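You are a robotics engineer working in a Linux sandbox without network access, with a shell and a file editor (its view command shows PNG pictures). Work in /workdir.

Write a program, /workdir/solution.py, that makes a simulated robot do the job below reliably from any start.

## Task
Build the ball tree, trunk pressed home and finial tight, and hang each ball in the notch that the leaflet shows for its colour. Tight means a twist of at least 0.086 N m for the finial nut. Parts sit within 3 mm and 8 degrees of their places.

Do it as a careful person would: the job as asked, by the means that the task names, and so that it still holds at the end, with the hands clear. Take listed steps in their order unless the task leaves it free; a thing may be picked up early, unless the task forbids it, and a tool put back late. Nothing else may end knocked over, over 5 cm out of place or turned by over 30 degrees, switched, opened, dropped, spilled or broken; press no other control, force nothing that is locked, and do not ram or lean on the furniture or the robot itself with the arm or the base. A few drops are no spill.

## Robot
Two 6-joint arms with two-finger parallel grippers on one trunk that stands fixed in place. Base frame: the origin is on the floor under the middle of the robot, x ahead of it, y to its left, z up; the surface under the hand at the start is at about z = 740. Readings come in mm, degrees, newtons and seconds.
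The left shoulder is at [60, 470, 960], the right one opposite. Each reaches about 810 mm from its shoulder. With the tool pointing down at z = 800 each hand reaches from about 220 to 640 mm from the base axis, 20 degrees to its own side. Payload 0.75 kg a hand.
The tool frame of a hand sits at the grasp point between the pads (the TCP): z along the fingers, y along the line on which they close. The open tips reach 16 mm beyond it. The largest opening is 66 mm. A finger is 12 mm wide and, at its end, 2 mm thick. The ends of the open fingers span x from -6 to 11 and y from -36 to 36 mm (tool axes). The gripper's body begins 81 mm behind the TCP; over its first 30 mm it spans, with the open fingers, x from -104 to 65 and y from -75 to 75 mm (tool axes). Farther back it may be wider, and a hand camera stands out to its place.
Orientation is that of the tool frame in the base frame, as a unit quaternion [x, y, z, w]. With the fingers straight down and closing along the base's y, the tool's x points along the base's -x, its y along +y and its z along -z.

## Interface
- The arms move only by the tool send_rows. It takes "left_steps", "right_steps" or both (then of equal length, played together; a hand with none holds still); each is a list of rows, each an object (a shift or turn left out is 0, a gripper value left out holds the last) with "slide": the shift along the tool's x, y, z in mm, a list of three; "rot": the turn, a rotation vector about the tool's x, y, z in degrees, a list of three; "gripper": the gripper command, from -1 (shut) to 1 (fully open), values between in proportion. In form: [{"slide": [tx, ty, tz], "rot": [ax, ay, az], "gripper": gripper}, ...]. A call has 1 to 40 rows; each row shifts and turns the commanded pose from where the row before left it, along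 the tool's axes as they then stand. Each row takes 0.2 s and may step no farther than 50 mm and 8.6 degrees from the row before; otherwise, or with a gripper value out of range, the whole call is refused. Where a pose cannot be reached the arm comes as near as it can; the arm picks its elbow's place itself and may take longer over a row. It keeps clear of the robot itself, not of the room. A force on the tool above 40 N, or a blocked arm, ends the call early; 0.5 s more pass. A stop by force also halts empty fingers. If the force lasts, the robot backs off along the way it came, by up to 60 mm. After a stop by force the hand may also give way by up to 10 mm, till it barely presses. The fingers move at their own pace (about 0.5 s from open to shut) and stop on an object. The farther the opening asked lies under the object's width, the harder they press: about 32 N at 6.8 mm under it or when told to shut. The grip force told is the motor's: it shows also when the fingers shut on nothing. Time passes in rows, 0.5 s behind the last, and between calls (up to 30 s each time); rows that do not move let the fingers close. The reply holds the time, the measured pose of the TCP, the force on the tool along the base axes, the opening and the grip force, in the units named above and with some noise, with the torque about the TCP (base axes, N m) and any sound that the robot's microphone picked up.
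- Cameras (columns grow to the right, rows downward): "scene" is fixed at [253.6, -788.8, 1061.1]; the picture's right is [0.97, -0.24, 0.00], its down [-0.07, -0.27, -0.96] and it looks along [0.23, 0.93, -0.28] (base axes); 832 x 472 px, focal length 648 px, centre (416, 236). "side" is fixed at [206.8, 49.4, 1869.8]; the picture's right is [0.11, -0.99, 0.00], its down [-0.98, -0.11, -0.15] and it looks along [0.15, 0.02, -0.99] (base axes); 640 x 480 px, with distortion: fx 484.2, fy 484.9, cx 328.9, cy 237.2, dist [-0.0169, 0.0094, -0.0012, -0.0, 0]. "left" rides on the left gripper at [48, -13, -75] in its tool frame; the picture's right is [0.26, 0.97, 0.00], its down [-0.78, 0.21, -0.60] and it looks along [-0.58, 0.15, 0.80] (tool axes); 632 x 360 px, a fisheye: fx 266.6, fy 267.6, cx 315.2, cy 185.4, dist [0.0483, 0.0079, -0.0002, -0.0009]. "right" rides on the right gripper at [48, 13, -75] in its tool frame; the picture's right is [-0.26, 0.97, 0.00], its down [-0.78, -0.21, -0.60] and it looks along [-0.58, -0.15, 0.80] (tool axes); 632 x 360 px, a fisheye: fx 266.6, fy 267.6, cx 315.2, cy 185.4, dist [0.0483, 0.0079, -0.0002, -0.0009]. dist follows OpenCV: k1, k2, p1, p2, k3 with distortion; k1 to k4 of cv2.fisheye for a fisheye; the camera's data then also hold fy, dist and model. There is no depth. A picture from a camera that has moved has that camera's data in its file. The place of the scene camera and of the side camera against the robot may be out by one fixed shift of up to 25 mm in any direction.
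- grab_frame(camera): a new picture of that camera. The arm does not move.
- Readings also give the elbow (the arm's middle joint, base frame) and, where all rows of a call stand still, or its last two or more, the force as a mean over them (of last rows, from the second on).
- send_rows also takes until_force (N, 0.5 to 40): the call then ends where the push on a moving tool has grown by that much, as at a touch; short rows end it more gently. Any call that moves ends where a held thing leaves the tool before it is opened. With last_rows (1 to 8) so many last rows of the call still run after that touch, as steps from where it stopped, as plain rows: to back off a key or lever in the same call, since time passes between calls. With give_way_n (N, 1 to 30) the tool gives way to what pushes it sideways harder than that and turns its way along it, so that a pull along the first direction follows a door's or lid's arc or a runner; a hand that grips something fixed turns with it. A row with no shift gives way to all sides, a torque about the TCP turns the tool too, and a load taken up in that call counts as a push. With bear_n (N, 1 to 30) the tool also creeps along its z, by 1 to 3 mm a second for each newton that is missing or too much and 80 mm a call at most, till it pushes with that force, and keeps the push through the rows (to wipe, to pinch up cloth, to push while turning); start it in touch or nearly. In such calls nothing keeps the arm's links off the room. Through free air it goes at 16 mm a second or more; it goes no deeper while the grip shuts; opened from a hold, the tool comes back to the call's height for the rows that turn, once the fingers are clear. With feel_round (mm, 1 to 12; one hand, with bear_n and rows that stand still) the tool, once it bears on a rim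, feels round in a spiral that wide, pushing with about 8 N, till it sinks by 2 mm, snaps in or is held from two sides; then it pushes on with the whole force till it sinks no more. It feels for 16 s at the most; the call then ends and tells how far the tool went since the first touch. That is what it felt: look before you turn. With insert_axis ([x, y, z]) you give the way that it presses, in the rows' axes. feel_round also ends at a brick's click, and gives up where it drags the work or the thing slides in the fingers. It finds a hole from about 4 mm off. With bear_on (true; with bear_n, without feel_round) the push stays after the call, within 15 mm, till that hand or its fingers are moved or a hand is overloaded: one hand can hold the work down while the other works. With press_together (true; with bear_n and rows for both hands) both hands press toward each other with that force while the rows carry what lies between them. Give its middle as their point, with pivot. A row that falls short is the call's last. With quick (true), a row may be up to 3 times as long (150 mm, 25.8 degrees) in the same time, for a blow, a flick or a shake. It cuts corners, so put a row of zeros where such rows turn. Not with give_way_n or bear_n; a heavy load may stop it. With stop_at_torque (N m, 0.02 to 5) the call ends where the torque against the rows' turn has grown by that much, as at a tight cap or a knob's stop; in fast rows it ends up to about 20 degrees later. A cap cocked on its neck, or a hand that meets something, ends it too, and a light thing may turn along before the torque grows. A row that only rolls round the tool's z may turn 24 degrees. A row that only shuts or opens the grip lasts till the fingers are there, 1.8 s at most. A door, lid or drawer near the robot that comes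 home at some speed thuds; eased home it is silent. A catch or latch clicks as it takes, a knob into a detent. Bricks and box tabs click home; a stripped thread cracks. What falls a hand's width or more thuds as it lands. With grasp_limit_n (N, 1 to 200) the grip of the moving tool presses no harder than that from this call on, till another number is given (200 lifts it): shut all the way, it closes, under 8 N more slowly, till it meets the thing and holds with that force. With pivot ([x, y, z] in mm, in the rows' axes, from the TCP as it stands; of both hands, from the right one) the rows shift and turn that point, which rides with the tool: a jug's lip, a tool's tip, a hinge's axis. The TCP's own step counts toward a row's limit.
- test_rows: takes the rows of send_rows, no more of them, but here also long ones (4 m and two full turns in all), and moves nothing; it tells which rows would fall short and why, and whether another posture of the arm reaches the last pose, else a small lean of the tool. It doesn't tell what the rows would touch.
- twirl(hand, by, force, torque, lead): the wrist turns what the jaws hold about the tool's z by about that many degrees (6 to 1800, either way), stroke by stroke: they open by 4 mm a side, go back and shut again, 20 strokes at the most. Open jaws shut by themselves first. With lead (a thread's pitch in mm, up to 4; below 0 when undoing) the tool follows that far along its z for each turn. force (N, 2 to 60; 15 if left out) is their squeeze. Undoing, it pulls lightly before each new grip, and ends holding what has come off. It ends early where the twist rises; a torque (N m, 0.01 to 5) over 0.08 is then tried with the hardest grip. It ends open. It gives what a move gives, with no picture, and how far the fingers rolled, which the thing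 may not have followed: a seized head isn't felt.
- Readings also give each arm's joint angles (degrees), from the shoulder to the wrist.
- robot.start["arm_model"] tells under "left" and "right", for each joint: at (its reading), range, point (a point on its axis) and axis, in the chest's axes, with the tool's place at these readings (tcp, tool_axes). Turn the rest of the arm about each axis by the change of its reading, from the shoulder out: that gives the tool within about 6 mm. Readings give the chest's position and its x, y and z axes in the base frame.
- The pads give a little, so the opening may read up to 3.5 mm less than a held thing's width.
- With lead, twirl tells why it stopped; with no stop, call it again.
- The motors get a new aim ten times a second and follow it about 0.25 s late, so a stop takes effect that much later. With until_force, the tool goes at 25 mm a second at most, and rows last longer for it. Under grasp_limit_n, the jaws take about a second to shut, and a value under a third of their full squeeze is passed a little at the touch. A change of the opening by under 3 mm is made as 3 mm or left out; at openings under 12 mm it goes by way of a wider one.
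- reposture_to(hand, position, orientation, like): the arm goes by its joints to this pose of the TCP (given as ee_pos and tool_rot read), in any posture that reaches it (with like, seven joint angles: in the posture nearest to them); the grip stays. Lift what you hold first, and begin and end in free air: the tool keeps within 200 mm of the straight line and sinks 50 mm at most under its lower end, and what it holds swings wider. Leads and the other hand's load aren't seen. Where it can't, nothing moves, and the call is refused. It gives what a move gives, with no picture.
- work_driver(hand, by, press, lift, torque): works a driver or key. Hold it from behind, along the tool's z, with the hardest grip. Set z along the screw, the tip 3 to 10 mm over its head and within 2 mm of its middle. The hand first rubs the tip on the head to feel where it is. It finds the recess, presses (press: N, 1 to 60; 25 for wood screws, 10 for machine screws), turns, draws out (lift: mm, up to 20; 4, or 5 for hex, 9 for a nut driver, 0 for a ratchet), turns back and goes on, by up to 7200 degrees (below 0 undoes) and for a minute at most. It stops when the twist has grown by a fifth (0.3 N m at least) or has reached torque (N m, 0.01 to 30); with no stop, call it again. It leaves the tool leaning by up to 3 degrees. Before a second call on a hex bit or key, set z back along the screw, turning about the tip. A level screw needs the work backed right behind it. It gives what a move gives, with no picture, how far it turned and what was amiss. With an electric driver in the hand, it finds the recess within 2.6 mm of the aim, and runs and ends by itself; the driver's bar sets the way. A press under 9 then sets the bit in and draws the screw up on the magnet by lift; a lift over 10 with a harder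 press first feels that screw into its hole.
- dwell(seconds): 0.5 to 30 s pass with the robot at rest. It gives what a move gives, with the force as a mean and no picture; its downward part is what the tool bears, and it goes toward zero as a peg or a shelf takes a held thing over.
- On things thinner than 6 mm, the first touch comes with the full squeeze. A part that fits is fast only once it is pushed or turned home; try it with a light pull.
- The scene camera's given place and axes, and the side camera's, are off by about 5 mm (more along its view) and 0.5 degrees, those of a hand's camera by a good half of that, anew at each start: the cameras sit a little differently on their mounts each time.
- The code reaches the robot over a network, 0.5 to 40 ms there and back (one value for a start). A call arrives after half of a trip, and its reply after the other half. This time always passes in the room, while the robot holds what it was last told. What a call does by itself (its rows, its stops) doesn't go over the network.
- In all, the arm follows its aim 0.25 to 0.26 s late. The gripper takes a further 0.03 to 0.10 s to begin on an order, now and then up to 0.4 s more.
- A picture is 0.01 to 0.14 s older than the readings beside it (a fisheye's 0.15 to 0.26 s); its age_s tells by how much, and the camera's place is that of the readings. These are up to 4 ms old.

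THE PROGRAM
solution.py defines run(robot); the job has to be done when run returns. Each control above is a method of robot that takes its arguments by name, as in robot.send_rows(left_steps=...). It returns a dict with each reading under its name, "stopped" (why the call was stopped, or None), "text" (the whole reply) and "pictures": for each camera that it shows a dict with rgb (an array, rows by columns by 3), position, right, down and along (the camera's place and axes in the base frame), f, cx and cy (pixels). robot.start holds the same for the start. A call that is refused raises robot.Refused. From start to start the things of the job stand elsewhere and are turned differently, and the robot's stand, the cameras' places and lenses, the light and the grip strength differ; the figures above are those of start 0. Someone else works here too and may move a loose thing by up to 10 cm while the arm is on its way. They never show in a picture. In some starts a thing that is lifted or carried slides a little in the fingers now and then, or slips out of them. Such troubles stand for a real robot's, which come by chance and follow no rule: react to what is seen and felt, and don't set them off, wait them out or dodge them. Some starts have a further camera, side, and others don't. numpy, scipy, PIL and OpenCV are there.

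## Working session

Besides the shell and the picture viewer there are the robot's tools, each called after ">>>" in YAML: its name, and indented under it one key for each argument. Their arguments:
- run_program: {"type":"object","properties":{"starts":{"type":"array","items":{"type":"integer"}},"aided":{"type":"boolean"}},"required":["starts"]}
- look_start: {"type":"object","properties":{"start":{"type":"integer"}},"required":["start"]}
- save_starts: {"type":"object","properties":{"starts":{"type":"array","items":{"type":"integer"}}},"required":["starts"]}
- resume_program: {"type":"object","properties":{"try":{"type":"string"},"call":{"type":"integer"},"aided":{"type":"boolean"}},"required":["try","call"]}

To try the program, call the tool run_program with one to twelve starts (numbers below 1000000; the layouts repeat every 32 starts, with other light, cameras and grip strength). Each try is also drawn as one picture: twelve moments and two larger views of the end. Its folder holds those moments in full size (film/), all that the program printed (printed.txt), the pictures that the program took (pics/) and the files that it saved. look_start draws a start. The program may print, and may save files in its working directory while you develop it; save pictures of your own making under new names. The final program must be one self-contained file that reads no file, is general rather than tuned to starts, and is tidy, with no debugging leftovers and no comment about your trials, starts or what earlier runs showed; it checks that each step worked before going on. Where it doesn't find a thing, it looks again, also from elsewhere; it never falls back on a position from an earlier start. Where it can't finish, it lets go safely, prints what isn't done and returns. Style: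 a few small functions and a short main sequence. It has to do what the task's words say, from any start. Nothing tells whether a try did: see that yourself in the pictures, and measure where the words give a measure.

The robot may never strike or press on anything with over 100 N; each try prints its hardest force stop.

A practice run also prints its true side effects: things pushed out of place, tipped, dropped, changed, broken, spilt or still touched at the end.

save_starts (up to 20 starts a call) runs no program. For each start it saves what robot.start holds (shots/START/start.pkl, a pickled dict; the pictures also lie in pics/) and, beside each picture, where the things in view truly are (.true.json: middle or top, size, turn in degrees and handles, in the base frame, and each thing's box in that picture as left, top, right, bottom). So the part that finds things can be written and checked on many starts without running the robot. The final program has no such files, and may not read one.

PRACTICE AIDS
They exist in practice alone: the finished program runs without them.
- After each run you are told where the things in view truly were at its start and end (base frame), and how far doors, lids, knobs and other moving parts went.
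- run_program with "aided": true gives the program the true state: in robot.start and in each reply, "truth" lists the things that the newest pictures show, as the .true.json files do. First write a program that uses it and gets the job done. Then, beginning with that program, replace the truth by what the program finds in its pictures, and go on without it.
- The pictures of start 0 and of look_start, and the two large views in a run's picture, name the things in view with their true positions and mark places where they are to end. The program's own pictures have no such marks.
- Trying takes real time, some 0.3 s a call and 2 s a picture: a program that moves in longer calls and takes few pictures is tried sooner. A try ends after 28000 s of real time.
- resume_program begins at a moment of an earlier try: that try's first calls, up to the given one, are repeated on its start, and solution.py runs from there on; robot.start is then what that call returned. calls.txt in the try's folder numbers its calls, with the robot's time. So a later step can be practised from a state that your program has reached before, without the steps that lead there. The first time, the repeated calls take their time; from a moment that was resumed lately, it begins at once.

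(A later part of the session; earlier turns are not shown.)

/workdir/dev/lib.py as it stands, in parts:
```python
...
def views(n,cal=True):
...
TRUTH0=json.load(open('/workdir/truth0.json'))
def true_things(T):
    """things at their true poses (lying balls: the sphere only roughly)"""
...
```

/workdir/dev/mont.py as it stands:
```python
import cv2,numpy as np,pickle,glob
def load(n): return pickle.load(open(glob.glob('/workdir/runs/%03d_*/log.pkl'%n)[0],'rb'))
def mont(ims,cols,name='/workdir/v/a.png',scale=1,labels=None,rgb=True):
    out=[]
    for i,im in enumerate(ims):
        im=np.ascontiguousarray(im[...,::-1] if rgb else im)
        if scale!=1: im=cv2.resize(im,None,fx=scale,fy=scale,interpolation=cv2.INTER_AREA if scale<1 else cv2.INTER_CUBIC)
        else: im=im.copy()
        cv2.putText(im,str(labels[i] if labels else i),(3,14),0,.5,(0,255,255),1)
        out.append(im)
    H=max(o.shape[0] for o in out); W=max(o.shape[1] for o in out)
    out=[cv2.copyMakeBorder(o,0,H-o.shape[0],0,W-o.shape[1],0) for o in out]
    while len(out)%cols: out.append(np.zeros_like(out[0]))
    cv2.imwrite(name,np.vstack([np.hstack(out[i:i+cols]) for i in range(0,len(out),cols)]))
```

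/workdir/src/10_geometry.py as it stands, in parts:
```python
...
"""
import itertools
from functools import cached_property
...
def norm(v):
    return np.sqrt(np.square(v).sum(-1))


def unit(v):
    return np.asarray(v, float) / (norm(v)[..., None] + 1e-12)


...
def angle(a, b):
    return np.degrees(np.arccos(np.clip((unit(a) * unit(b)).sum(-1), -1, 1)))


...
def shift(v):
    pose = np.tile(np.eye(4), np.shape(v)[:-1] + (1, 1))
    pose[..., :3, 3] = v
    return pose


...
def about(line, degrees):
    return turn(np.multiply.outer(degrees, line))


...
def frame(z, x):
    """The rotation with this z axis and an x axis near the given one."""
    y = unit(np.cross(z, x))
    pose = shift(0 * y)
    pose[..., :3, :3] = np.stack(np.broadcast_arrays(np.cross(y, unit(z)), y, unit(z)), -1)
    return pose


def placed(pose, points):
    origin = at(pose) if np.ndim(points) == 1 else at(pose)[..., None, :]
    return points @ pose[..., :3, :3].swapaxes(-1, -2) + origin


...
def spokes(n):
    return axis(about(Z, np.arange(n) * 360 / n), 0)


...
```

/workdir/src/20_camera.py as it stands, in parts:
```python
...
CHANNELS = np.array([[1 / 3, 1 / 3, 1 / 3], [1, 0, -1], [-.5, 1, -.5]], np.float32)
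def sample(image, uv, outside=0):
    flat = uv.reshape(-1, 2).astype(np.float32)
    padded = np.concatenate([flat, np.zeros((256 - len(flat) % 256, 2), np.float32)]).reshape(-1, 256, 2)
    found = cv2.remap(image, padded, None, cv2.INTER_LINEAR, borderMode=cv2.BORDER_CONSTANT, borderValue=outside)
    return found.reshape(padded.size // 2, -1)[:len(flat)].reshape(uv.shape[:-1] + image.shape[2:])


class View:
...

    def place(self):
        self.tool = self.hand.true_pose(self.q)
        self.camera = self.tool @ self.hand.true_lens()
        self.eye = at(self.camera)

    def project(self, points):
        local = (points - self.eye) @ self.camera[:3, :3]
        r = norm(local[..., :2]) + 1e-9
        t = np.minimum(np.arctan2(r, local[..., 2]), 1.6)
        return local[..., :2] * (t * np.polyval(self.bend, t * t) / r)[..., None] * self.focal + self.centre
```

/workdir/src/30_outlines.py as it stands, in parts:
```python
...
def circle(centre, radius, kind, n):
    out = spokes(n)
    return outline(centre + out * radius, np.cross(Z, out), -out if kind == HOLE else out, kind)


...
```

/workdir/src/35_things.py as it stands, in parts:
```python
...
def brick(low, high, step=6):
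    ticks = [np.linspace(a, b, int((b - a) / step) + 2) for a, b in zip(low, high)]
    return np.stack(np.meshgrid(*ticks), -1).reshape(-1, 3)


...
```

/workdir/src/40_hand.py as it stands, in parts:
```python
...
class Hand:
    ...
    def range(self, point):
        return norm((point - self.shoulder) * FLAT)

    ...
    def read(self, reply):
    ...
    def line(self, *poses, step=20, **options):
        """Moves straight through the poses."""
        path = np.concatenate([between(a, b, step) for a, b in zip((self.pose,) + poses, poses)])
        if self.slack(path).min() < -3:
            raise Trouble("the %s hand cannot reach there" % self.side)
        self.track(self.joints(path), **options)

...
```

```bash
cd /workdir; cat > src/45_calibrate.py <<'E'


def calibrate(hand, sightings, thing, anchored):
    """Finds the errors of a hand's readings, and the thing's place unless it is anchored, from fits in many views."""
    spread = np.r_[3 if anchored else .01, 1, 1, 3, 3, 3, [4 if anchored else .01] * 2, 4, [2.5] * 3, [.3] * 3,
                   [.01] * 3 if anchored else (30, 30, 10)]
    guess, open_view = thing.pose, copy.copy(sightings[0][0])
    open_view.hidden = 0 * open_view.hidden
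    tips = Fit([open_view], fingertips_outline, open_view.tool, [3, 3, 3, .3, .3, .3], (16, 12, 8, 5, 3, 2, 2))

    def misfit(values, sightings):
        hand.errors, (x, y, yaw) = np.split(values * spread, [15])
        thing.pose, misses = shift([x, y, 0]) @ guess @ about(Z, yaw), [values]
        for view, fit in sightings + [(open_view, tips)]:
            view.place()
            points, normal, found = (part[fit.good > .5] for part in fit.edges)
            uv = view.project(placed(view.tool if fit is tips else thing.pose, points))
            misses.append(((uv - found) * normal).sum(1) * 6 / np.sqrt(len(points) + 1))
        return np.concatenate(misses)

    solved = least_squares(misfit, np.zeros(18), args=(sightings,), loss="soft_l1").x
    misfit(solved, sightings)
    return tips
E
sed -i 's/^import itertools/import copy\nimport itertools/' src/10_geometry.py
cat > /tmp/a.py <<'E'
import sys; sys.path.insert(0,'/workdir/dev')
from lib import *
import time
C={}
for n in [(23,0),(23,13)]+[(24,s) for s in (1,2,5,9,14,15,17,23,25,28)]:
    V=views(n); T=true_things(TRUTH0[str(n[1])]); t0=time.time()
    for h,kind in (('left',BASE),('right',BOARD)):
        th=[t for t in T if t.kind is kind][0]; vs=[v for v in V if v.cam==h and v.tag=='cal']; S=[]
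        for v in vs:
            f=max((Fit([v],kind.shape,shift([a,b,0])@th.pose,[9,9,5,3,3,3],(24,16,10,6,3,2)) for a,b in ((0,0),(20,0),(-20,0),(0,20),(0,-20))),key=lambda f:f.score)
            if f.score>.5: S.append((v,f))
        sc=[f.score for v,f in S]
        tips=calibrate(vs[0].hand,S,th,True)
        F=[Fit([v],kind.shape,th.pose,[3,3,3,1,1,1],(6,3,2,2)) for v in vs]
        tips=calibrate(vs[0].hand,[(v,f) for v,f in zip(vs,F) if f.score>.5],th,True)
        e=[]
        for v,f in zip(vs,F):
            v.place(); P,nn,u=(p[f.good>.5] for p in f.edges); e.append(np.sqrt(np.mean(((v.project(placed(th.pose,P))-u)*nn).sum(1)**2)))
        print(n[1],h[0],len(S),len(vs),np.int_(np.array([f.score for f in F])*100),vs[0].hand.errors,np.round(e,1),'%.2f'%tips.score)
        C[n[1],h]=vs[0].hand.errors
pickle.dump(C,open('/workdir/dev/cal.pk','wb'))
E
time python3 /tmp/a.py
```

```text
0 l 9 9 [ 88  98 100  93  98  99  89  98 100] [-1.8  0.3  0.3  4.2 -2.1 -1.4 -1.9  0.7  3.3  1.3  0.9 -5.1 -0.  -0.2 -0.5] [0.3 0.2 0.3 0.3 0.3 0.2 0.3 0.3 0.3] 0.95
0 r 8 8 [100 100 100 100  97  99 100 100] [-0.5 -0.1 -0.1  1.5 -1.4  3.6 -6.6 -1.4  1.  -0.9  0.7  2.  -0.2  0.1 -0.1] [0.2 0.2 0.2 0.3 0.3 0.2 0.3 0.3] 1.00
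13 l 9 9 [ 90 100 100  97 100  98  89  98 100] [ 0.9 -0.4  0.2 -1.6  1.  -0.   1.2 -0.4 -0.1  0.6  0.3  0.6 -0.1 -0.  -0.1] [0.2 0.3 0.3 0.3 0.3 0.3 0.2 0.2 0.2] 0.96
13 r 8 8 [100 100 100  98  97 100  99 100] [ 1.5 -0.1  0.1 -4.6 -1.7 -2.6 -4.3  0.9 -0.8  1.8  2.4 -1.5 -0.1  0.1  0.2] [0.2 0.2 0.2 0.3 0.3 0.2 0.2 0.3] 0.96
1 l 8 8 [ 97  99  98 100 100 100  91 100] [-0.3 -0.6  1.3  1.8  1.  -0.6  6.2 -2.4  3.1 -3.   0.4  4.1  0.1  0.  -0.3] [0.3 0.2 0.2 0.2 0.2 0.2 0.3 0.2] 0.99
1 r 8 8 [93 93 91 98 92 92 93 94] [ 2.   0.2 -0.2 -4.7 -0.9 -0.9 -1.4 -0.3  0.5  3.3 -1.7 -5.5 -0.1 -0.2  0.3] [0.3 0.3 0.3 0.4 0.4 0.3 0.4 0.4] 0.98
2 l 9 9 [ 91  99 100  95  98  97  89  97 100] [-0.6 -0.3  0.1  1.7 -0.1 -2.7  0.3 -0.4 -1.2 -6.2 -0.   9.4 -0.2 -0.3 -0.1] [0.3 0.3 0.3 0.4 0.3 0.4 0.3 0.3 0.4] 1.00
2 r 8 8 [100  99 100 100  92 100  99 100] [ 1.1  0.3  0.1 -3.9 -1.8 -1.  -7.3  2.2  2.8  1.7 -2.9  5.6 -0.1 -0.1 -0. ] [0.3 0.4 0.3 0.5 0.3 0.3 0.4 0.4] 1.00
5 l 9 9 [ 96  98  98  99 100 100  90 100 100] [ 1.  -0.5  0.6 -2.5 -0.7 -1.4 -1.3  0.9  1.  -3.2  1.   3.4 -0.1 -0.4 -0.2] [0.3 0.3 0.3 0.3 0.3 0.3 0.3 0.3 0.3] 0.93
5 r 8 8 [100 100 100  99  95 100 100 100] [-0.8 -0.3  0.7  1.5  0.1  1.9  0.3  0.7  1.9  2.9  1.4 -3.9 -0.1 -0.2  0.1] [0.2 0.2 0.2 0.2 0.2 0.2 0.2 0.2] 1.00
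9 l 8 8 [97 98 98 99 98 97 95 99] [ 0.1 -0.1 -0.  -0.9 -0.7 -0.8 -3.8  2.8  1.4 -4.4  1.5  6.8 -0.1  0.1 -0.3] [0.3 0.3 0.2 0.3 0.2 0.2 0.3 0.2] 0.98
9 r 9 9 [98 96 96 96 94 95 98 98 98] [-0.3 -0.2  0.4  1.2  1.1  0.9  3.9 -1.8  3.2  1.1  0.7  0.2 -0.3 -0.6 -0.1] [0.3 0.4 0.3 0.4 0.4 0.3 0.3 0.4 0.4] 1.00
14 l 9 9 [ 94  98  98 100  99  98  90 100 100] [-0.  -0.   0.1 -0.4 -0.8  2.9 -3.1  1.8  2.   3.2  0.5  0.4 -0.2 -0.3 -0.2] [0.2 0.3 0.2 0.3 0.2 0.2 0.2 0.2 0.2] 0.96
14 r 9 9 [100  98 100  99  92 100 100 100 100] [-0.5 -0.   0.1  1.6 -0.  -0.5  1.1 -2.5  1.9 -3.9  1.5  3.2 -0.  -0.2  0.5] [0.2 0.3 0.3 0.4 0.3 0.3 0.3 0.3 0.2] 0.99
15 l 9 9 [ 87 100  98  93  95  96  87  99 100] [-1.2 -0.1  0.   2.7 -0.7 -2.4 -1.6  0.7 -0.7  1.9 -0.1  1.   0.   0.  -0.4] [0.3 0.2 0.2 0.3 0.2 0.2 0.2 0.2 0.2] 0.93
15 r 9 9 [100 100 100 100  95 100 100 100 100] [ 0.3  0.   0.1 -0.3  2.5  0.2  8.1 -0.6  1.8  0.5 -4.6  2.8 -0.  -0.2  0.3] [0.2 0.3 0.1 0.3 0.2 0.2 0.3 0.2 0.2] 0.98
17 l 9 9 [ 87  98  98  98 100  97  89 100 100] [-1.4  0.2 -0.1  2.8 -2.2 -1.  -6.6  2.8  0.9  0.5 -1.1  2.7 -0.  -0.  -0. ] [0.3 0.3 0.3 0.3 0.3 0.3 0.3 0.3 0.3] 0.95
17 r 9 9 [93 94 92 92 84 92 93 94 94] [ 0.7  0.  -0.  -2.  -1.   2.  -3.2  0.6  0.8  0.5 -2.3  6.1 -0.3  0.   0.4] [0.2 0.2 0.2 0.3 0.3 0.2 0.3 0.3 0.2] 0.98
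23 l 8 8 [ 93  98  97 100  98  99  90  98] [-0.9 -0.4  0.5  1.6 -1.6 -4.5 -2.2  1.5  1.6  2.3  1.1 -2.  -0.3  0.1 -0.1] [0.2 0.3 0.2 0.3 0.2 0.2 0.2 0.2] 1.00
23 r 9 9 [100 100 100  98  92 100 100 100 100] [-1.4  0.  -0.2  3.9  0.4  2.7 -1.  -2.5  1.7 -3.3  0.8  2.7  0.  -0.1  0.1] [0.1 0.2 0.1 0.3 0.2 0.2 0.2 0.2 0.2] 1.00
25 l 9 9 [ 90 100  98  96  98  98  86 100 100] [-0.2 -0.4  0.4 -1.6 -3.2  0.3 -6.6  6.9  0.8  1.8  0.3 -1.4 -0.1  0.1 -0.5] [0.3 0.2 0.2 0.3 0.2 0.2 0.2 0.2 0.1] 0.97
25 r 9 9 [100 100 100 100  98 100 100 100 100] [ 0.4 -0.2  0.1 -0.2 -0.   0.3  0.5 -1.7  0.5  1.9  1.5 -4.2 -0.1 -0.3  0.3] [0.3 0.3 0.3 0.3 0.4 0.3 0.3 0.3 0.3] 0.98
28 l 9 9 [ 89 100  98  94  99  97  87 100 100] [  0.4  -0.6   0.5  -1.5  -3.7   1.7 -10.2   3.8  -1.3   3.6   1.2   0.4  -0.1  -0.   -0.1] [0.3 0.3 0.3 0.3 0.3 0.3 0.2 0.3 0.3] 0.98
28 r 9 9 [100 100 100 100  95 100 100 100 100] [-1.  -0.4 -0.2  4.5 -2.7  1.5 -9.7 -4.8  0.8 -0.4 -5.6  0.3 -0.1 -0.   0.1] [0.2 0.5 0.2 0.3 0.2 0.2 0.2 0.2 0.2] 1.00
real	1m13.358s
user	1m37.043s
sys	0m0.796s
```

```bash
cd /workdir; cat >> dev/lib.py <<'E'
LOGS=[(23,0),(23,13)]+[(24,s) for s in (1,2,5,9,14,15,17,23,25,28)]
def calviews(n):
    V=views(n); C=pickle.load(open('/workdir/dev/cal.pk','rb'))
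    for v in V: v.hand.errors=C[n[1],v.cam].copy(); v.place()
    return V,true_things(TRUTH0[str(n[1])])
E
cat > /tmp/a.py <<'E'
import sys; sys.path.insert(0,'/workdir/dev')
from lib import *
D={}
for n in LOGS:
    V,T=calviews(n)
    for h in ('left','right'):
        vs=[v for v in V if v.cam==h and v.tag in('survey','cal')]
        px=np.concatenate([v.rgb[::3,::3][v.hidden[::3,::3]==0] for v in vs]); b=px[(px[:,2]>1.35*px[:,0])&(px[:,2]>50)]; tab=np.median(b,0)
        per=np.array([np.median(v.rgb[(v.rgb[...,2]>1.35*v.rgb[...,0])&(v.rgb[...,2]>50)],0) for v in vs])
        D.setdefault('table',[]).append(b[::40]/tab); S={}
        for t in T:
            c=placed(t.pose,-Z*40) if 'ball' in t.kind.name else at(t.pose)
            r={'base':45,'board':12,'block':38,'finial':7,'bead':17}.get(t.kind.name,14)
            if t.kind in (ARM,TRUNK): continue
            for v in vs:
                if norm(v.eye-c)>450: continue
                P=c+placed(frame(v.eye-c,X+.1*Y) if r<20 else np.eye(4),np.concatenate([spokes(16)*r*k for k in ((1,.8,.6,.4) if r<17 else (1,.9))]))
                uv=v.project(P); ok=sample(v.hidden,uv,1)==0
                if ok.all(): S.setdefault(t.kind.colour,[]).append(sample(v.rgb,uv)/tab)
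        for k in S: D.setdefault(k,[]).append(np.concatenate(S[k]))
        print(n[1],h[0],tab,'%d-%d'%(per[:,2].min(),per[:,2].max()),' '.join('%s %s'%(k,np.round(np.median(np.concatenate(S[k]),0),2).tolist()) for k in ('wood','cream') if k in S).replace('00000',''))
D={k:np.concatenate(v) for k,v in D.items()}
pickle.dump(D,open('/tmp/col.pk','wb'))
E
time python3 /tmp/a.py | cut -c1-60; cat > /tmp/b.py <<'E'
import pickle,numpy as np,cv2
D=pickle.load(open('/tmp/col.pk','rb'))
col={'table':(255,180,80),'wood':(40,110,190),'red':(0,0,255),'blue':(255,0,0),'green':(0,170,0),'yellow':(0,220,255),'cream':(255,0,255)}
im=np.full((700,1500,3),255,np.uint8)
for k,c in D.items():
    c=c[np.random.permutation(len(c))[:3000]]; L=np.log(c+.05); a=L[:,0]-L[:,2]; b=L[:,1]-(L[:,0]+L[:,2])/2; l=L.mean(1)
    print(k,np.round(np.percentile(a,[10,50,90]),2),np.round(np.percentile(b,[10,50,90]),2),np.round(np.percentile(l,[10,50,90]),2))
    for x,y,z in zip(a,b,l):
        cv2.circle(im,(int(200+x*150),int(350-y*250)),1,col[k],-1); cv2.circle(im,(int(950+x*150),int(350-z*200)),1,col[k],-1)
for o in (200,950):
    for x in range(-1,4): cv2.line(im,(o+150*x,0),(o+150*x,700),(200,200,200))
for y in (-1,-.5,0,.5,1): cv2.line(im,(0,int(350-y*250)),(750,int(350-y*250)),(200,200,200)); cv2.line(im,(750,int(350-y*200)),(1500,int(350-y*200)),(200,200,200))
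cv2.imwrite('/workdir/v/a.png',im)
E
python3 /tmp/b.py
```

```text
0 l [49.3 60.5 94.1] 55-110 wood [3.91858306885, 2.418583068
0 r [122.2 147.  167.2] 159-188 wood [1.8799999952316284, 1.
13 l [ 87.5 110.3 126.6] 116-137 wood [1.9299999475479126, 1
13 r [106.2 128.6 146.2] 134-179 wood [1.83429153442, 1.1599
1 l [ 77.9  94.9 107.2] 99-115 wood [1.8899999856948853, 1.2
1 r [127.8 156.8 183. ] 167-199 wood [1.7699999809265137, 1.
2 l [ 74.2  90.1 101.3] 80-111 wood [1.909999966621399, 1.19
2 r [ 89.6 108.4 122.6] 105-133 wood [1.899999976158142, 1.1
5 l [ 85.6 107.7 124.8] 116-140 wood [1.8799999952316284, 1.
5 r [104.4 126.2 144.1] 136-162 wood [1.7799999713897705, 1.
9 l [ 69.4  86.5 102.7] 89-121 wood [2.0, 1.2899999618530273
9 r [102.5 130.1 152.3] 138-162 wood [1.83429153442, 1.16999
14 l [ 98.8 119.8 140.6] 130-155 wood [1.909999966621399, 1.
14 r [105.4 125.  144.7] 131-172 wood [1.87047683716, 1.1799
15 l [ 90.7 107.3 126.1] 114-148 wood [1.7799999713897705, 1
15 r [106.3 130.7 153.3] 146-170 wood [1.87047683716, 1.2138
17 l [ 98.  119.5 140. ] 132-148 wood [1.83429153442, 1.1957
17 r [106.5 129.9 147.7] 121-174 wood [1.7799999713897705, 1
23 l [ 83.5 105.2 122.6] 109-144 wood [1.8899999856948853, 1
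23 r [114.2 141.8 157.9] 142-175 wood [1.809999942779541, 1.
25 l [ 98.2 115.2 134.6] 121-154 wood [1.909999966621399, 1.
25 r [ 98.4 130.7 160.4] 147-178 wood [1.8523841858, 1.20476
28 l [ 84.2  99.8 115.3] 106-130 wood [1.9199999570846558, 1
28 r [ 85.6 105.5 124.3] 108-142 wood [1.8899999856948853, 1
table [-0.02  0.    0.02] [-0.01 -0.    0.01] [-0.12  0.04  0.18]
wood [0.92 0.97 1.04] [0.04 0.05 0.07] [0.04 0.19 0.32]
green [0.21 0.58 0.94] [0.06 0.32 0.55] [-0.74 -0.31  0.15]
cream [0.51 0.66 1.08] [0.02 0.07 0.19] [-0.27  0.32  0.57]
blue [-0.73  0.01  0.91] [-0.13 -0.08  0.14] [-0.65 -0.25  0.27]
red [0.81 1.45 1.91] [-0.78 -0.23  0.16] [-0.88 -0.37  0.3 ]
yellow [0.78 1.55 1.99] [0.12 0.38 0.57] [-0.41 -0.04  0.33]
real	0m26.932s
user	0m26.778s
sys	0m0.725s
```

View /workdir/v/a.png

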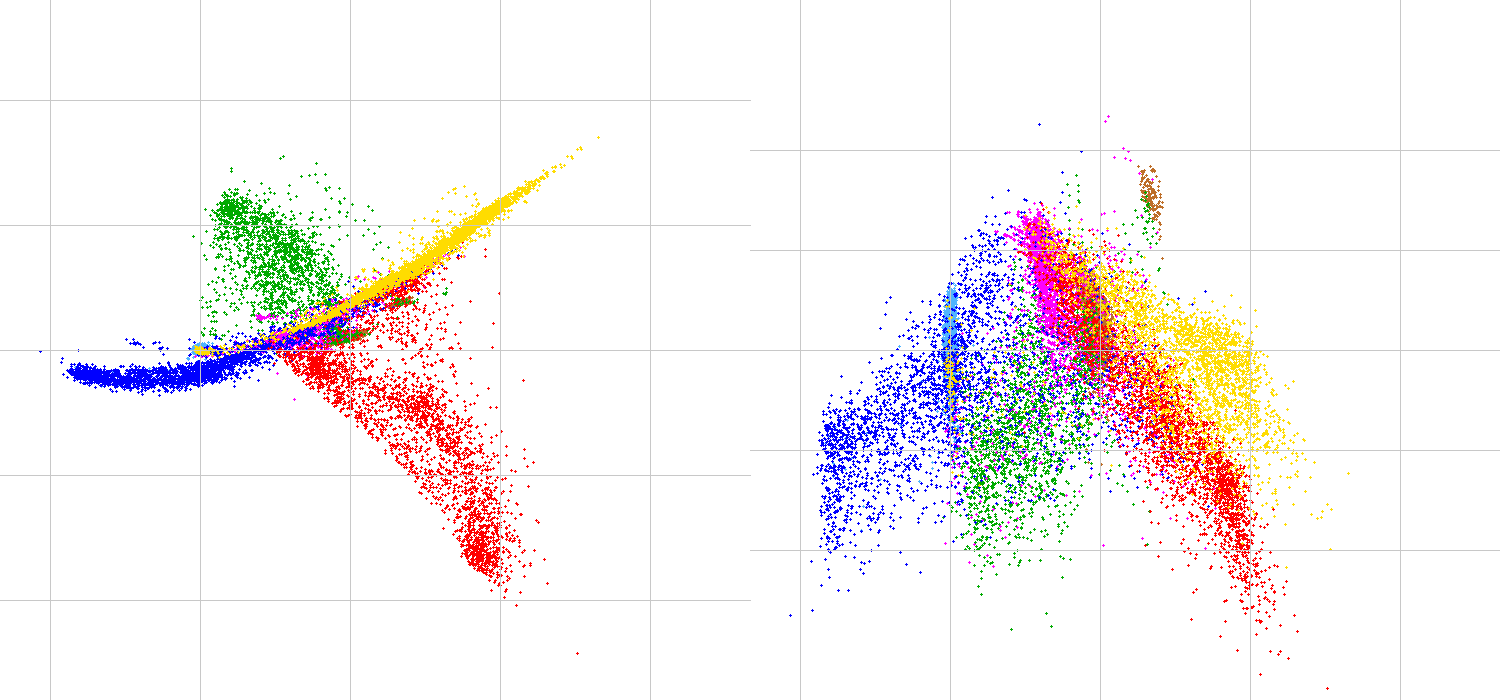

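```bash
cd /workdir; python3 - <<'E'
s=open('src/20_camera.py').read()
s=s.replace('''    def place(self):
''','''    @cached_property
    def tones(self):
        """For each pixel: warmth, greenness and brightness, on a log scale."""
        return np.log(self.rgb + 5) @ CHANNELS[[1, 2, 0]].T

    @cached_property
    def colours(self):
        """A mask for each colour. The tones are taken against those of the table, which undoes the camera's cast."""
        warm, green, light = np.moveaxis(self.tones - self.hand.table_tones, 2, 0)
        masks = {"table": (abs(warm) < .12) & (abs(green) < .04),
                 "wood": (abs(warm - .93) < .24) & (abs(green - .05) < .07) & (light > -.7),
                 "green": green > .13 + .15 * warm.clip(0) ** 2,
                 "red": (green < -.08) & (warm > .6),
                 "blue": (warm < -.2) | (warm < .4) & (green < -.055),
                 "yellow": (warm > 1.25) & (green > .24),
                 "cream": (abs(warm - .62) < .15) & (abs(green - .06) < .06) & (light > -.15)}
        return {name: mask.astype(np.float32) for name, mask in masks.items()}

    def place(self):
''')
open('src/20_camera.py','w').write(s)
E
cat > src/50_search.py <<'E'


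# ---------------------------------------------------------------- finding things on the table

CELL = 2.5
GRID = np.stack(np.meshgrid(np.arange(150, 900, CELL), np.arange(-620, 900, CELL), [TABLE], indexing="ij"), -1)[:, :, 0]


def learn_table_tones(hand, views):
    points = brick([260, -150, TABLE], [620, 550, TABLE], 10)
    pixels = [(view, view.project(points)) for view in views]
    hand.table_tones = np.median(np.concatenate([sample(view.tones, uv)[sample(view.hidden, uv, 1) == 0]
                                                 for view, uv in pixels]), 0)


def coverage(views, colour, points):
    """How much of a colour the views show at these points, and how well they see them."""
    total = weight = 0
    for view in views:
        uv, sight = view.project(points), view.eye - points
        seen = (sample(view.hidden, uv, 1) == 0) * (sight[..., 2] * 300 / norm(sight) ** 2) ** 4
        total, weight = total + seen * sample(view.colours[colour], uv), weight + seen
    return total / (weight + 1e-3), weight
E
cat >> dev/lib.py <<'E'
def survey_views(n):
    V,T=calviews(n); S=[v for v in V if v.tag in('survey','cal')]
    for h in SHOULDER:
        vs=[v for v in S if v.cam==h]; learn_table_tones(vs[0].hand,vs)
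    return V,S,T
E
cat > /tmp/a.py <<'E'
import sys; sys.path.insert(0,'/workdir/dev')
from lib import *
col={'table':(60,90,120),'wood':(190,110,40),'red':(255,0,0),'blue':(0,0,255),'green':(0,220,0),'yellow':(255,255,0),'cream':(255,255,255)}
ims=[]
for n in LOGS:
    V,S,T=survey_views(n); t0=time.time(); im=0
    for k,h in (('table',0),('wood',14),('red',28),('blue',28),('green',16),('yellow',28),('cream',28)):
        m,w=coverage(S,k,GRID+Z*h); im=im+m[...,None]*col[k]
    im=im+(w<.05)[...,None]*np.array([80,0,80])
    print(n[1],S[0].hand.table_tones*100,S[-1].hand.table_tones*100,'%.1f'%(time.time()-t0))
    ims.append(im.clip(0,255).astype(np.uint8)[::-1,::-1])
mont(ims,3,labels=[n[1] for n in LOGS])
E
time python3 /tmp/a.py
```

```text
0 [-21.9   1.8 482.3] [-16.    3.  501.8] 4.4
13 [-33.7   4.6 475. ] [-24.9   3.5 485.4] 4.0
1 [-27.4   3.6 458.7] [-31.    2.7 504.5] 4.1
2 [-25.1   3.6 455.3] [-22.2   3.9 472. ] 3.9
5 [-34.6   3.8 474.2] [-27.7   3.  482.9] 3.9
9 [-35.7   2.3 451.7] [-36.    4.  487.1] 3.8
14 [-32.    1.6 485.3] [-26.5   1.3 486.5] 3.9
15 [-28.7   0.6 475.1] [-25.9   2.4 490.4] 3.8
17 [-32.5   2.2 484.3] [-27.    3.5 488.7] 4.2
23 [-35.    3.7 470.2] [-28.6   5.5 494.5] 4.1
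25 [-27.6   0.4 480.8] [-45.4   3.9 486.6] 4.3
28 [-25.9   1.2 464.7] [-30.7   2.5 469.8] 4.3
real	1m13.159s
user	1m15.064s
sys	0m2.342s
```

View /workdir/v/a.png

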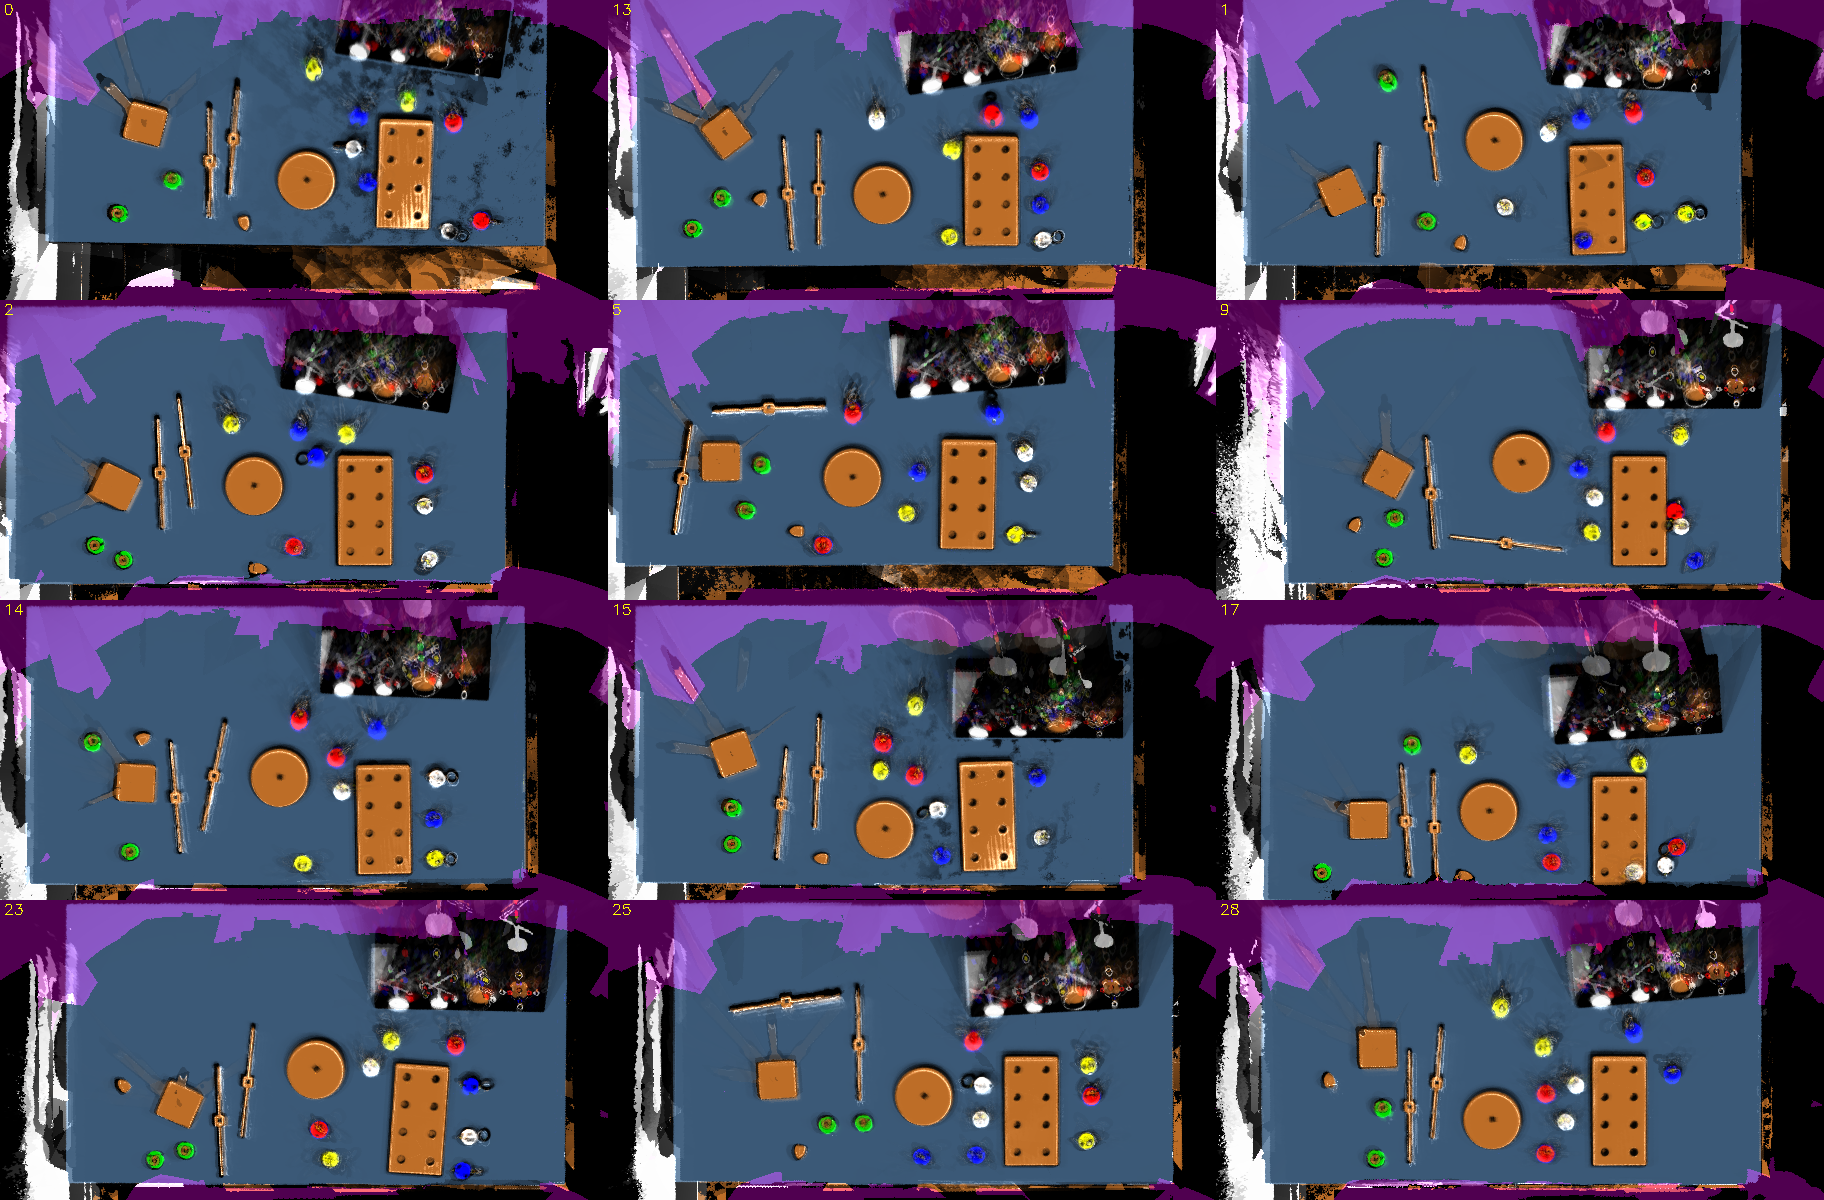

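```bash
cd /workdir; cat > /tmp/a.py <<'E'
import sys; sys.path.insert(0,'/workdir/dev')
from lib import *
ims=[]
for n in [(23,0),(24,9),(24,17)]:
    V,S,T=survey_views(n)
    for v in V:
        if 'ball' in v.tag:
            t=min([t for t in T if t.kind.name==v.tag],key=lambda t:angle(at(t.pose)-v.eye,placed(v.tool,Z*90)-v.eye))
            u=np.int_(v.project(placed(t.pose,-Z*25))).clip(60,[570,300]); ims.append(cv2.resize(v.pic['rgb'][u[1]-60:u[1]+60,u[0]-60:u[0]+60],None,fx=1.9,fy=1.9,interpolation=cv2.INTER_CUBIC))
mont(ims,8)
# leaflet lean
cam=np.array([253.6,-788.8,1061.1]); j=json.load(open('start0/pics/000_scene.json')); print({k:j[k] for k in j if k in('position','f')})
R=np.array([j['right'],j['down'],j['along']]).T
ray=lambda u,v:R@np.array([(u-j['cx'])/j['f'],(v-j['cy'])/j['f'],1])
d=ray(597,268); a=cam+d*(740-cam[2])/d[2]; d=ray(762,385); b=cam+d*(740-cam[2])/d[2]; e=unit(b-a); d=ray(708,82); c=cam+d*((a-cam)@e)/(d@e); print(a,b,c,angle(c-a,Z))
E
time python3 /tmp/a.py
```

```text
{'position': [253.6, -788.8, 1061.1], 'f': 648.4}
[745.5  54.3 740. ] [ 725.9 -309.7  740. ] [ 894.9   46.2 1014.9] 28.554799958488516
real	0m7.221s
user	0m6.764s
sys	0m0.711s
```

View /workdir/v/a.png

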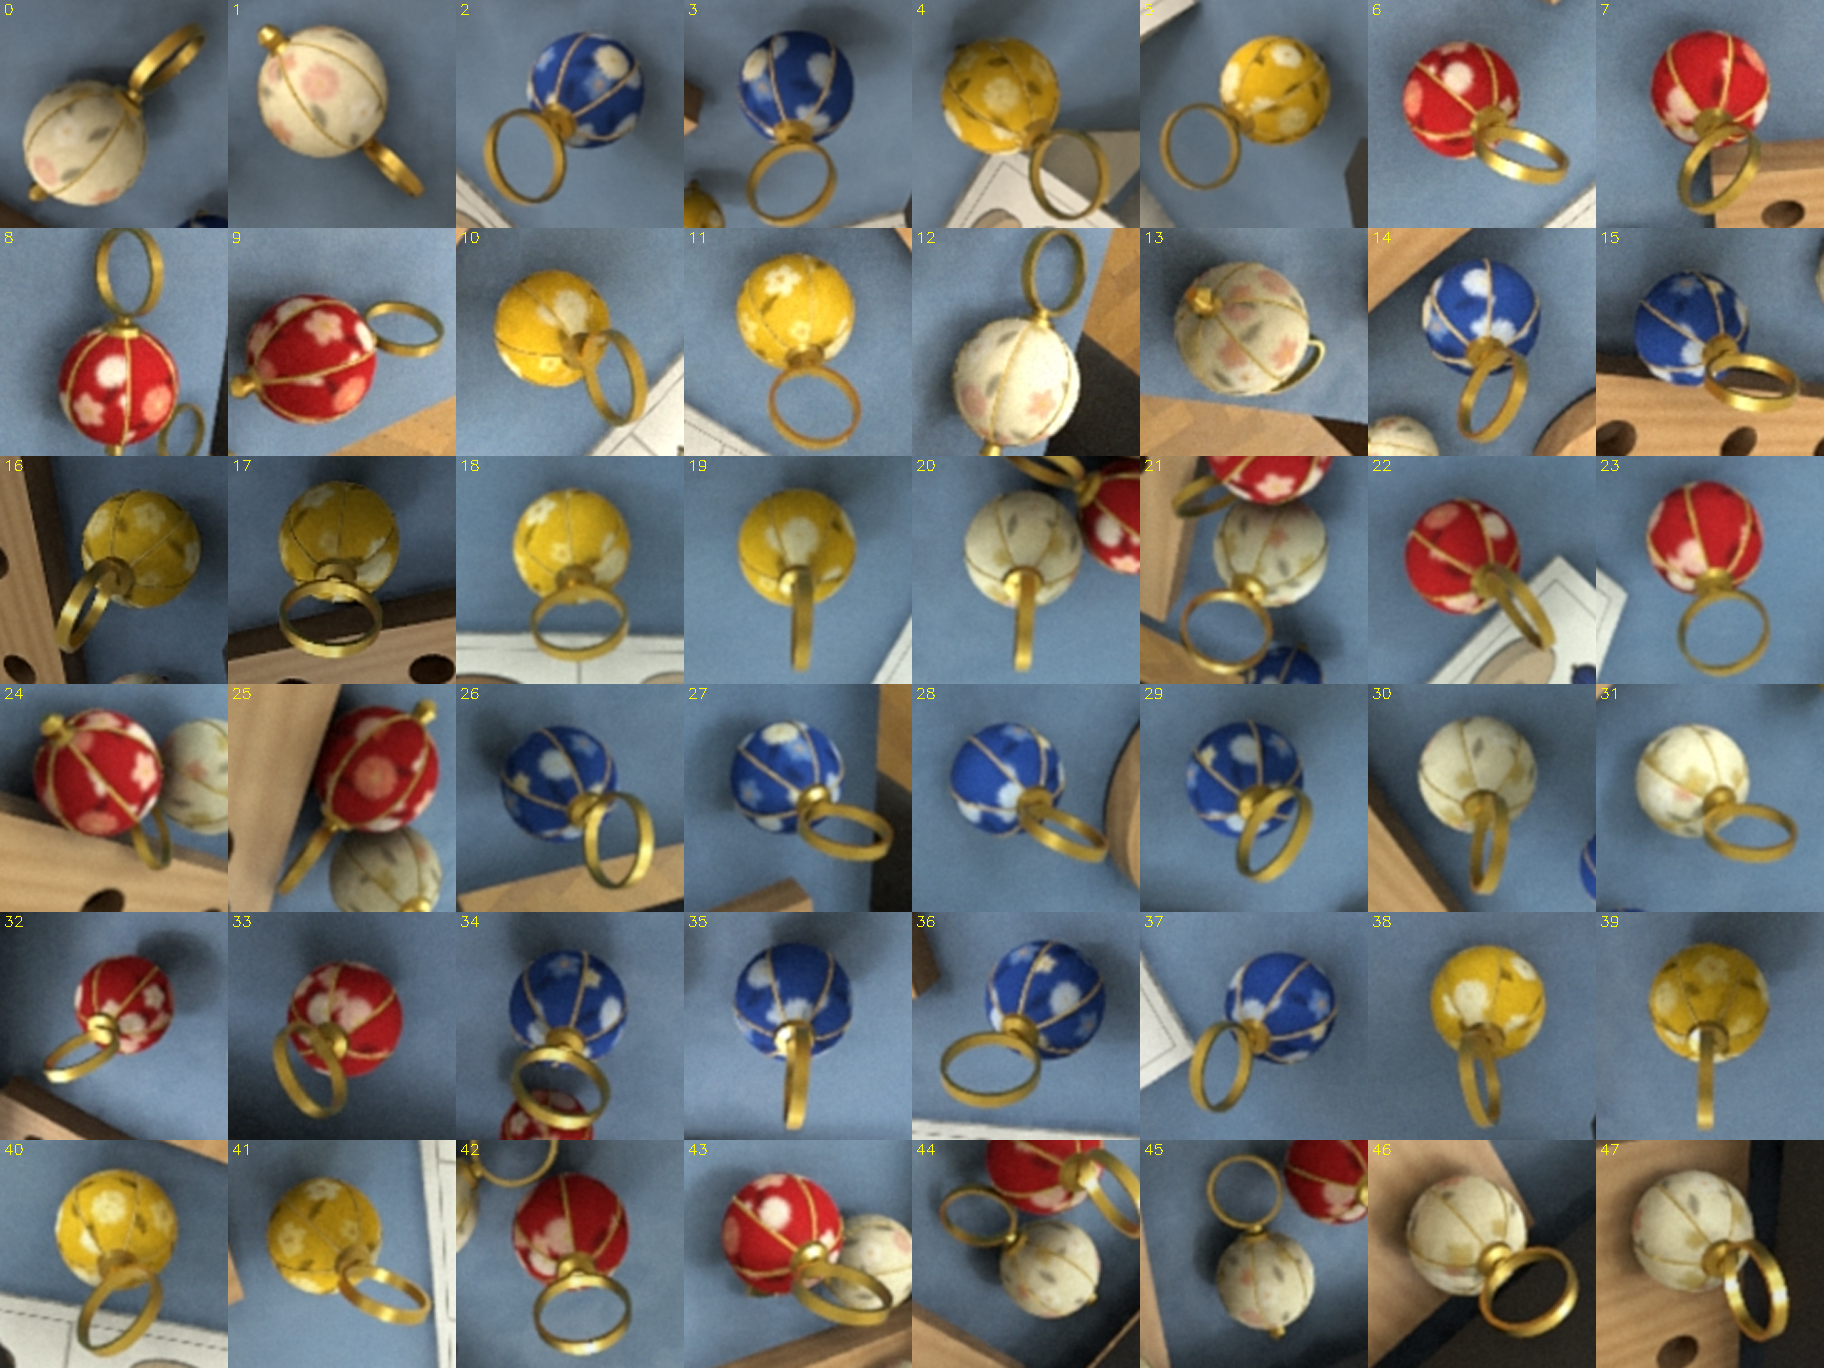

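```bash
cd /workdir; ls runs/016_start4 old/dev; for r in 014 016 019; do echo "--- $r"; cat runs/${r}_start4/solution.py 2>/dev/null | cut -c1-220 | head -60; done
```

```text
old/dev:
a1.py
a10.py
a11.py
a2.py
a3.py
a4.py
a5.py
a6.py
a7.py
a8.py
a9.py
b1.py
b2.py
b3.py
b4.py
b5.py
b6.py
b7.py
b8.py
c1.py
c2.py
c3.py
c4.py
c5.py
c6.py
c7.py
c8.py
cam.py
fit.py
hand.py
kin.py
ld.py
mo.py
shape.py

runs/016_start4:
calls.txt
film
film.png
log.pk
out.txt
pics
printed.txt
solution.py
--- 014
import sys; sys.path.insert(0,'/workdir/dev')
from lib import *
def run(robot):
    robot=Logged(Replay(13,58,robot)); T=truths(robot.start['truth']); say=robot.say
    x,r=Hand(robot,'left'),Hand(robot,'right')
    r.swing((np.array([300,-450,1050.]),downward(0)))
    base=calib(x,T['tree base'][0]); sh=(base[0]-T['tree base'][0]['centre'])*FLAT
    tr=tp(T['tree trunk'][0],sh,-90); az=x.bearing(tr[0]); upover(x,tr[0])
    x.swing(x.facing(tr[0]+Z*110,downward(az,10),220)); v=x.look()
    f=Fit([v],block_outline,tr,[6,6,1,.5,.5,3],(14,8,4,2,2)); say('block',show(f.pose),f.score)
    f=Fit([v],trunk_outline,f.pose,[1,1,1,1,1,.5]); say('trunk',show(f.pose),f.score); tr=f.pose
    G=[(tr[0]+Z*165,downward(heading(tr[1][:,0])+a)) for a in (0,90,180,270)]; g=G[best(x,G)]
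    x.swing(shifted(g,Z*70),opening=40); v=x.look(); f=Fit([v],trunk_outline,tr,[2,2,1,1,1,.5]); say('trunk',show(f.pose),f.score)
    g=(placed(f.pose,Z*165),g[1]); x.line(g); say('err',x.pose[0]-g[0]); x.trim(g[0]); say('err',x.pose[0]-g[0]); x.grip(0); say('w',x.width,x.force)
    held=compose(inverse(x.pose),(tr[0],frame(Z,x.pose[1][:,0])))
    x.line(shifted(x.pose,Z*60)); robot.note(tag='held'); v=x.look(); say(x.force,brief(robot.truth,'trunk'))
    f=Fit([v],trunk_outline,compose(x.pose,held),[3,3,2,2,2,.5]); held=compose(inverse(x.pose),f.pose); say('held',show(held),f.score)
    G=[compose((base[0]+Z*50,base[1]@turn(Z*a)),inverse(held)) for a in (0,90,180,270)]; k=best(x,G); x.swing(G[k])
    v=x.look(); f=Fit([v],base_outline,base,[3,3,1,1,1,1]); say('base',show(f.pose),f.score,f.seen); base=f.pose
    f=Fit([v],trunk_outline,compose(x.pose,held),[3,3,2,2,2,.5]); held=compose(inverse(x.pose),f.pose); say('held',show(held),f.score)
    tip=placed(held,-Z*TENON); x.line(compose((base[0]+Z*24,frame(Z,base[1]@turn(Z*90*k)@X)),inverse(held)))
    say('err',placed(x.pose,tip)-base[0]); x.trim(base[0]+Z*4,tip); say('err',placed(x.pose,tip)-base[0]); v=x.look(); say(brief(robot.truth,'trunk','base'))
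    x.send([x.command]*3,free=False,bear_n=25,feel_round=3); say(x.reply['text'][:300],placed(x.pose,tip)-base[0],x.force)
    v=x.look(); say(brief(robot.truth,'trunk','base'),x.force)
    x.command=tool_reading(x.reply,'left')
    robot.note(tag='pressed'); v=x.look()
    def tell(*a): say(*a,x.pose[0],x.force,'w',x.width,x.reply.get('left_mean force'),[k for k in x.reply if 'sound' in k],brief(robot.truth,'tree','notched','green'))
    x.send([x.command]*15,free=False,bear_n=30); tell('pressed'); x.look(); tell()
    x.grip(30); x.command=tool_reading(x.reply,'left'); x.line(x.pose); x.look(); tell('released')
    x.line((base[0]+Z*165,frame(-Z,x.pose[1][:,0]))); x.trim(base[0]+Z*165); x.grip(0)
    x.line(shifted(x.pose,Z*15)); x.look(); tell('lifted'); x.read(robot.dwell(seconds=4)); x.look(); tell()
    x.line(shifted(x.pose,np.array([-40,-20,0.]))); x.look(); tell('moved')
    x.line((x.pose[0]*FLAT+Z*932,x.pose[1])); x.look(); tell('down'); x.grip(40); base=(x.pose[0]*FLAT+Z*768,frame(Z,x.pose[1][:,0])); x.line(shifted(x.pose,Z*70))
    def thread(t,shape,dz,w,quarter,seat):
        p=tp(t,sh); G=[(p[0]+Z*dz,downward(heading(p[1][:,0])+a)) for a in ((0,180) if shape is arm_outline else (0,90,180,270))]; g=G[best(x,G)]
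        upover(x,p[0]); x.swing(shifted(g,Z*60),opening=w); v=x.look(); f=Fit([v],shape,p,[8,8,1,.5,.5,3],(24,14,8,4,2,2)); say('part',show(f.pose),f.score); p=f.pose
        G=[(p[0]+Z*dz,downward(heading(p[1][:,0])+a)) for a in (0,90,180,270)]; g=min(G,key=lambda a:norm(turn_vector(a[1].T@g[1])))
        x.line(shifted(g,Z*25),g); x.trim(g[0]); x.grip(0); held=compose(inverse(x.pose),p); tell('gripped'); x.line(shifted(x.pose,Z*100))
        upover(x,base[0]); A=[0,180] if shape is arm_outline else [0,90,180,270]; A=[a+quarter for a in A]
        G=[compose((base[0]+Z*230,base[1]@turn(Z*a)),inverse(held)) for a in A]; k=best(x,G); x.swing(G[k]); robot.note(tag='over'); v=x.look()
        f=Fit([v],shape,compose(x.pose,held),[2,2,2,2,2,2]); say('held',show(held),show(compose(inverse(x.pose),f.pose)),f.score); held=compose(inverse(x.pose),f.pose)
        f=Fit([v],base_outline,base,[3,3,.5,.3,.3,.1]); say('base',show(f.pose),f.score,f.seen); b=f.pose
        R=frame(Z,b[1]@turn(Z*A[k])@X); hh=7 if shape is arm_outline else 16
        x.line(compose((b[0]+Z*(203+hh),R),inverse(held))); x.trim(b[0]+Z*(201+hh),held[0]); x.look(); tell('above',placed(x.pose,held[0])-b[0])
        for z in (180+hh,seat):
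            x.line(compose((b[0]+Z*z,R),inverse(held)),step=6,free=False); x.look(); tell('in',placed(x.pose,held[0])-b[0])
        x.grip(w); x.line((x.pose[0]*FLAT+Z*1010,x.pose[1])); x.look(); tell('done')
    thread(T['notched arm'][0],arm_outline,11,42,0,112)
    thread(T['green bead'][0],bead_outline,6,60,0,126)
    thread(T['notched arm'][1],arm_outline,11,42,90,149)
    thread(T['green bead'][1],bead_outline,6,60,0,171)
--- 016
import sys; sys.path.insert(0,'/workdir/dev')
from lib import *
def run(robot):
    robot=Logged(robot); say=robot.say
    x,r=resumed(robot,14); sh=np.array([9.7,13,0.])
    def tell(*a): say(*a,x.pose[0],x.force,np.round(x.reply['left_torque'],3).tolist(),'w',x.width,brief(robot.truth,'nut','trunk'),x.reply['text'].split('\n')[0][:100] if 'sound' in x.reply['text'] else '')
    resync(x); p=(np.array([317.3,595.4,753.]),turn(Z*-13)@turn(Y*98)); held=compose(inverse((np.array([315,595.2,757.6]),downward(2,-38))),p)
    R=downward(-70,50); spot=np.array([340,560,754.])
    g=(spot-R@held[0],R); x.swing(shifted(g,Z*40)); v=x.look(); tell('turned')
    f=Fit([v],nut_outline,compose(x.pose,held),[3,3,3,5,5,5]); say('held',show(held),show(compose(inverse(x.pose),f.pose)),show(f.pose),f.score); held=compose(inverse(x.pose),f.pose)
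    g=(spot+Z*3-R@held[0],R); x.line(g,step=8); x.look(); tell('down'); x.grip(45); x.look(); tell('open')
    x.line(shifted(x.pose,-R[:,2]*50+Z*20)); R=downward(10); x.swing((spot+Z*50,R)); v=x.look(); tell('above')
    f=Fit([v],nut_outline,(spot,np.eye(3)),[8,8,1,.5,.5,1],(24,14,8,4,2,2)); say('nut',show(f.pose),f.score); p=f.pose
    g=(p[0]*FLAT+Z*760,R); x.line(g,step=10); x.trim(g[0]); x.grip(0); held=compose(inverse(x.pose),p); x.look(); tell('gripped')
    x.line(shifted(x.pose,Z*100)); base=(np.array([481.8,308.2,768]),turn(Z*131.5)); upover(x,base[0]); R=downward(x.bearing(base[0]))
    x.swing((base[0]+Z*245,R)); robot.note(tag='over'); v=x.look(); tell('over')
    f=Fit([v],nut_outline,compose(x.pose,held),[2,2,2,2,2,2]); say('held',show(held),show(compose(inverse(x.pose),f.pose)),f.score); held=compose(inverse(x.pose),f.pose)
    f=Fit([v],base_outline,base,[3,3,.5,.3,.3,.1]); say('base',show(f.pose),f.score,f.seen); b=f.pose
    end=placed(held,-14*Z); x.line((b[0]+Z*206-R@end,R)); x.trim(b[0]+Z*204,end); x.look(); tell('above',placed(x.pose,end)-b[0])
    for z in (201,198,195,192,188):
        x.line((b[0]+Z*z-R@end,R),step=3,free=False); x.look(); tell('in',z,placed(x.pose,end)-b[0])
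        if x.force[2]>14: break
    x.read(robot.twirl(hand='left',by=720,force=15,torque=.12,lead=1)); say(x.reply['text'][:500]); x.look(); tell('twirled')
--- 019
import sys; sys.path.insert(0,'/workdir/dev')
from lib import *
def run(robot):
    robot=Logged(robot); say=robot.say
    x,r=resumed(robot,14)
    def tell(*a): say(*a,x.pose[0],x.force,np.round(x.reply['left_torque'],3).tolist(),'w',x.width,brief(robot.truth,'nut','trunk'))
    c=np.array([482,308.3,958]); tell('start',x.q)
    x.line(shifted(x.pose,Z*60)); resync(x); tell('up',x.q)
    x.swing((c+Z*80,downward(-20)),x.facing(c+Z*30,downward(-100,40),190),x.facing(c,downward(-100,62),150)); x.look(); tell('side')
    x.swing(x.facing(c+Z*30,downward(-100,40),190),(c+Z*80,downward(-20))); x.line((c+Z*22,downward(-20))); x.trim(c+Z*22); tell('at')
    for tq in (.12,.2):
        t=time.time(); x.read(robot.twirl(hand='left',by=360,force=15,torque=tq,lead=1)); q=x.reply
        say(q['time'],time.time()-t,[l for l in q['text'].split('\n') if l[:4] not in ('left','righ','ches')]); x.look(); tell('twirled')
    x.line(shifted(x.pose,Z*60)); resync(x)
    x.swing((c+Z*80,downward(-20)),x.facing(c+Z*30,downward(-100,40),190),x.facing(c,downward(-100,62),150)); x.look(); tell('side')
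```

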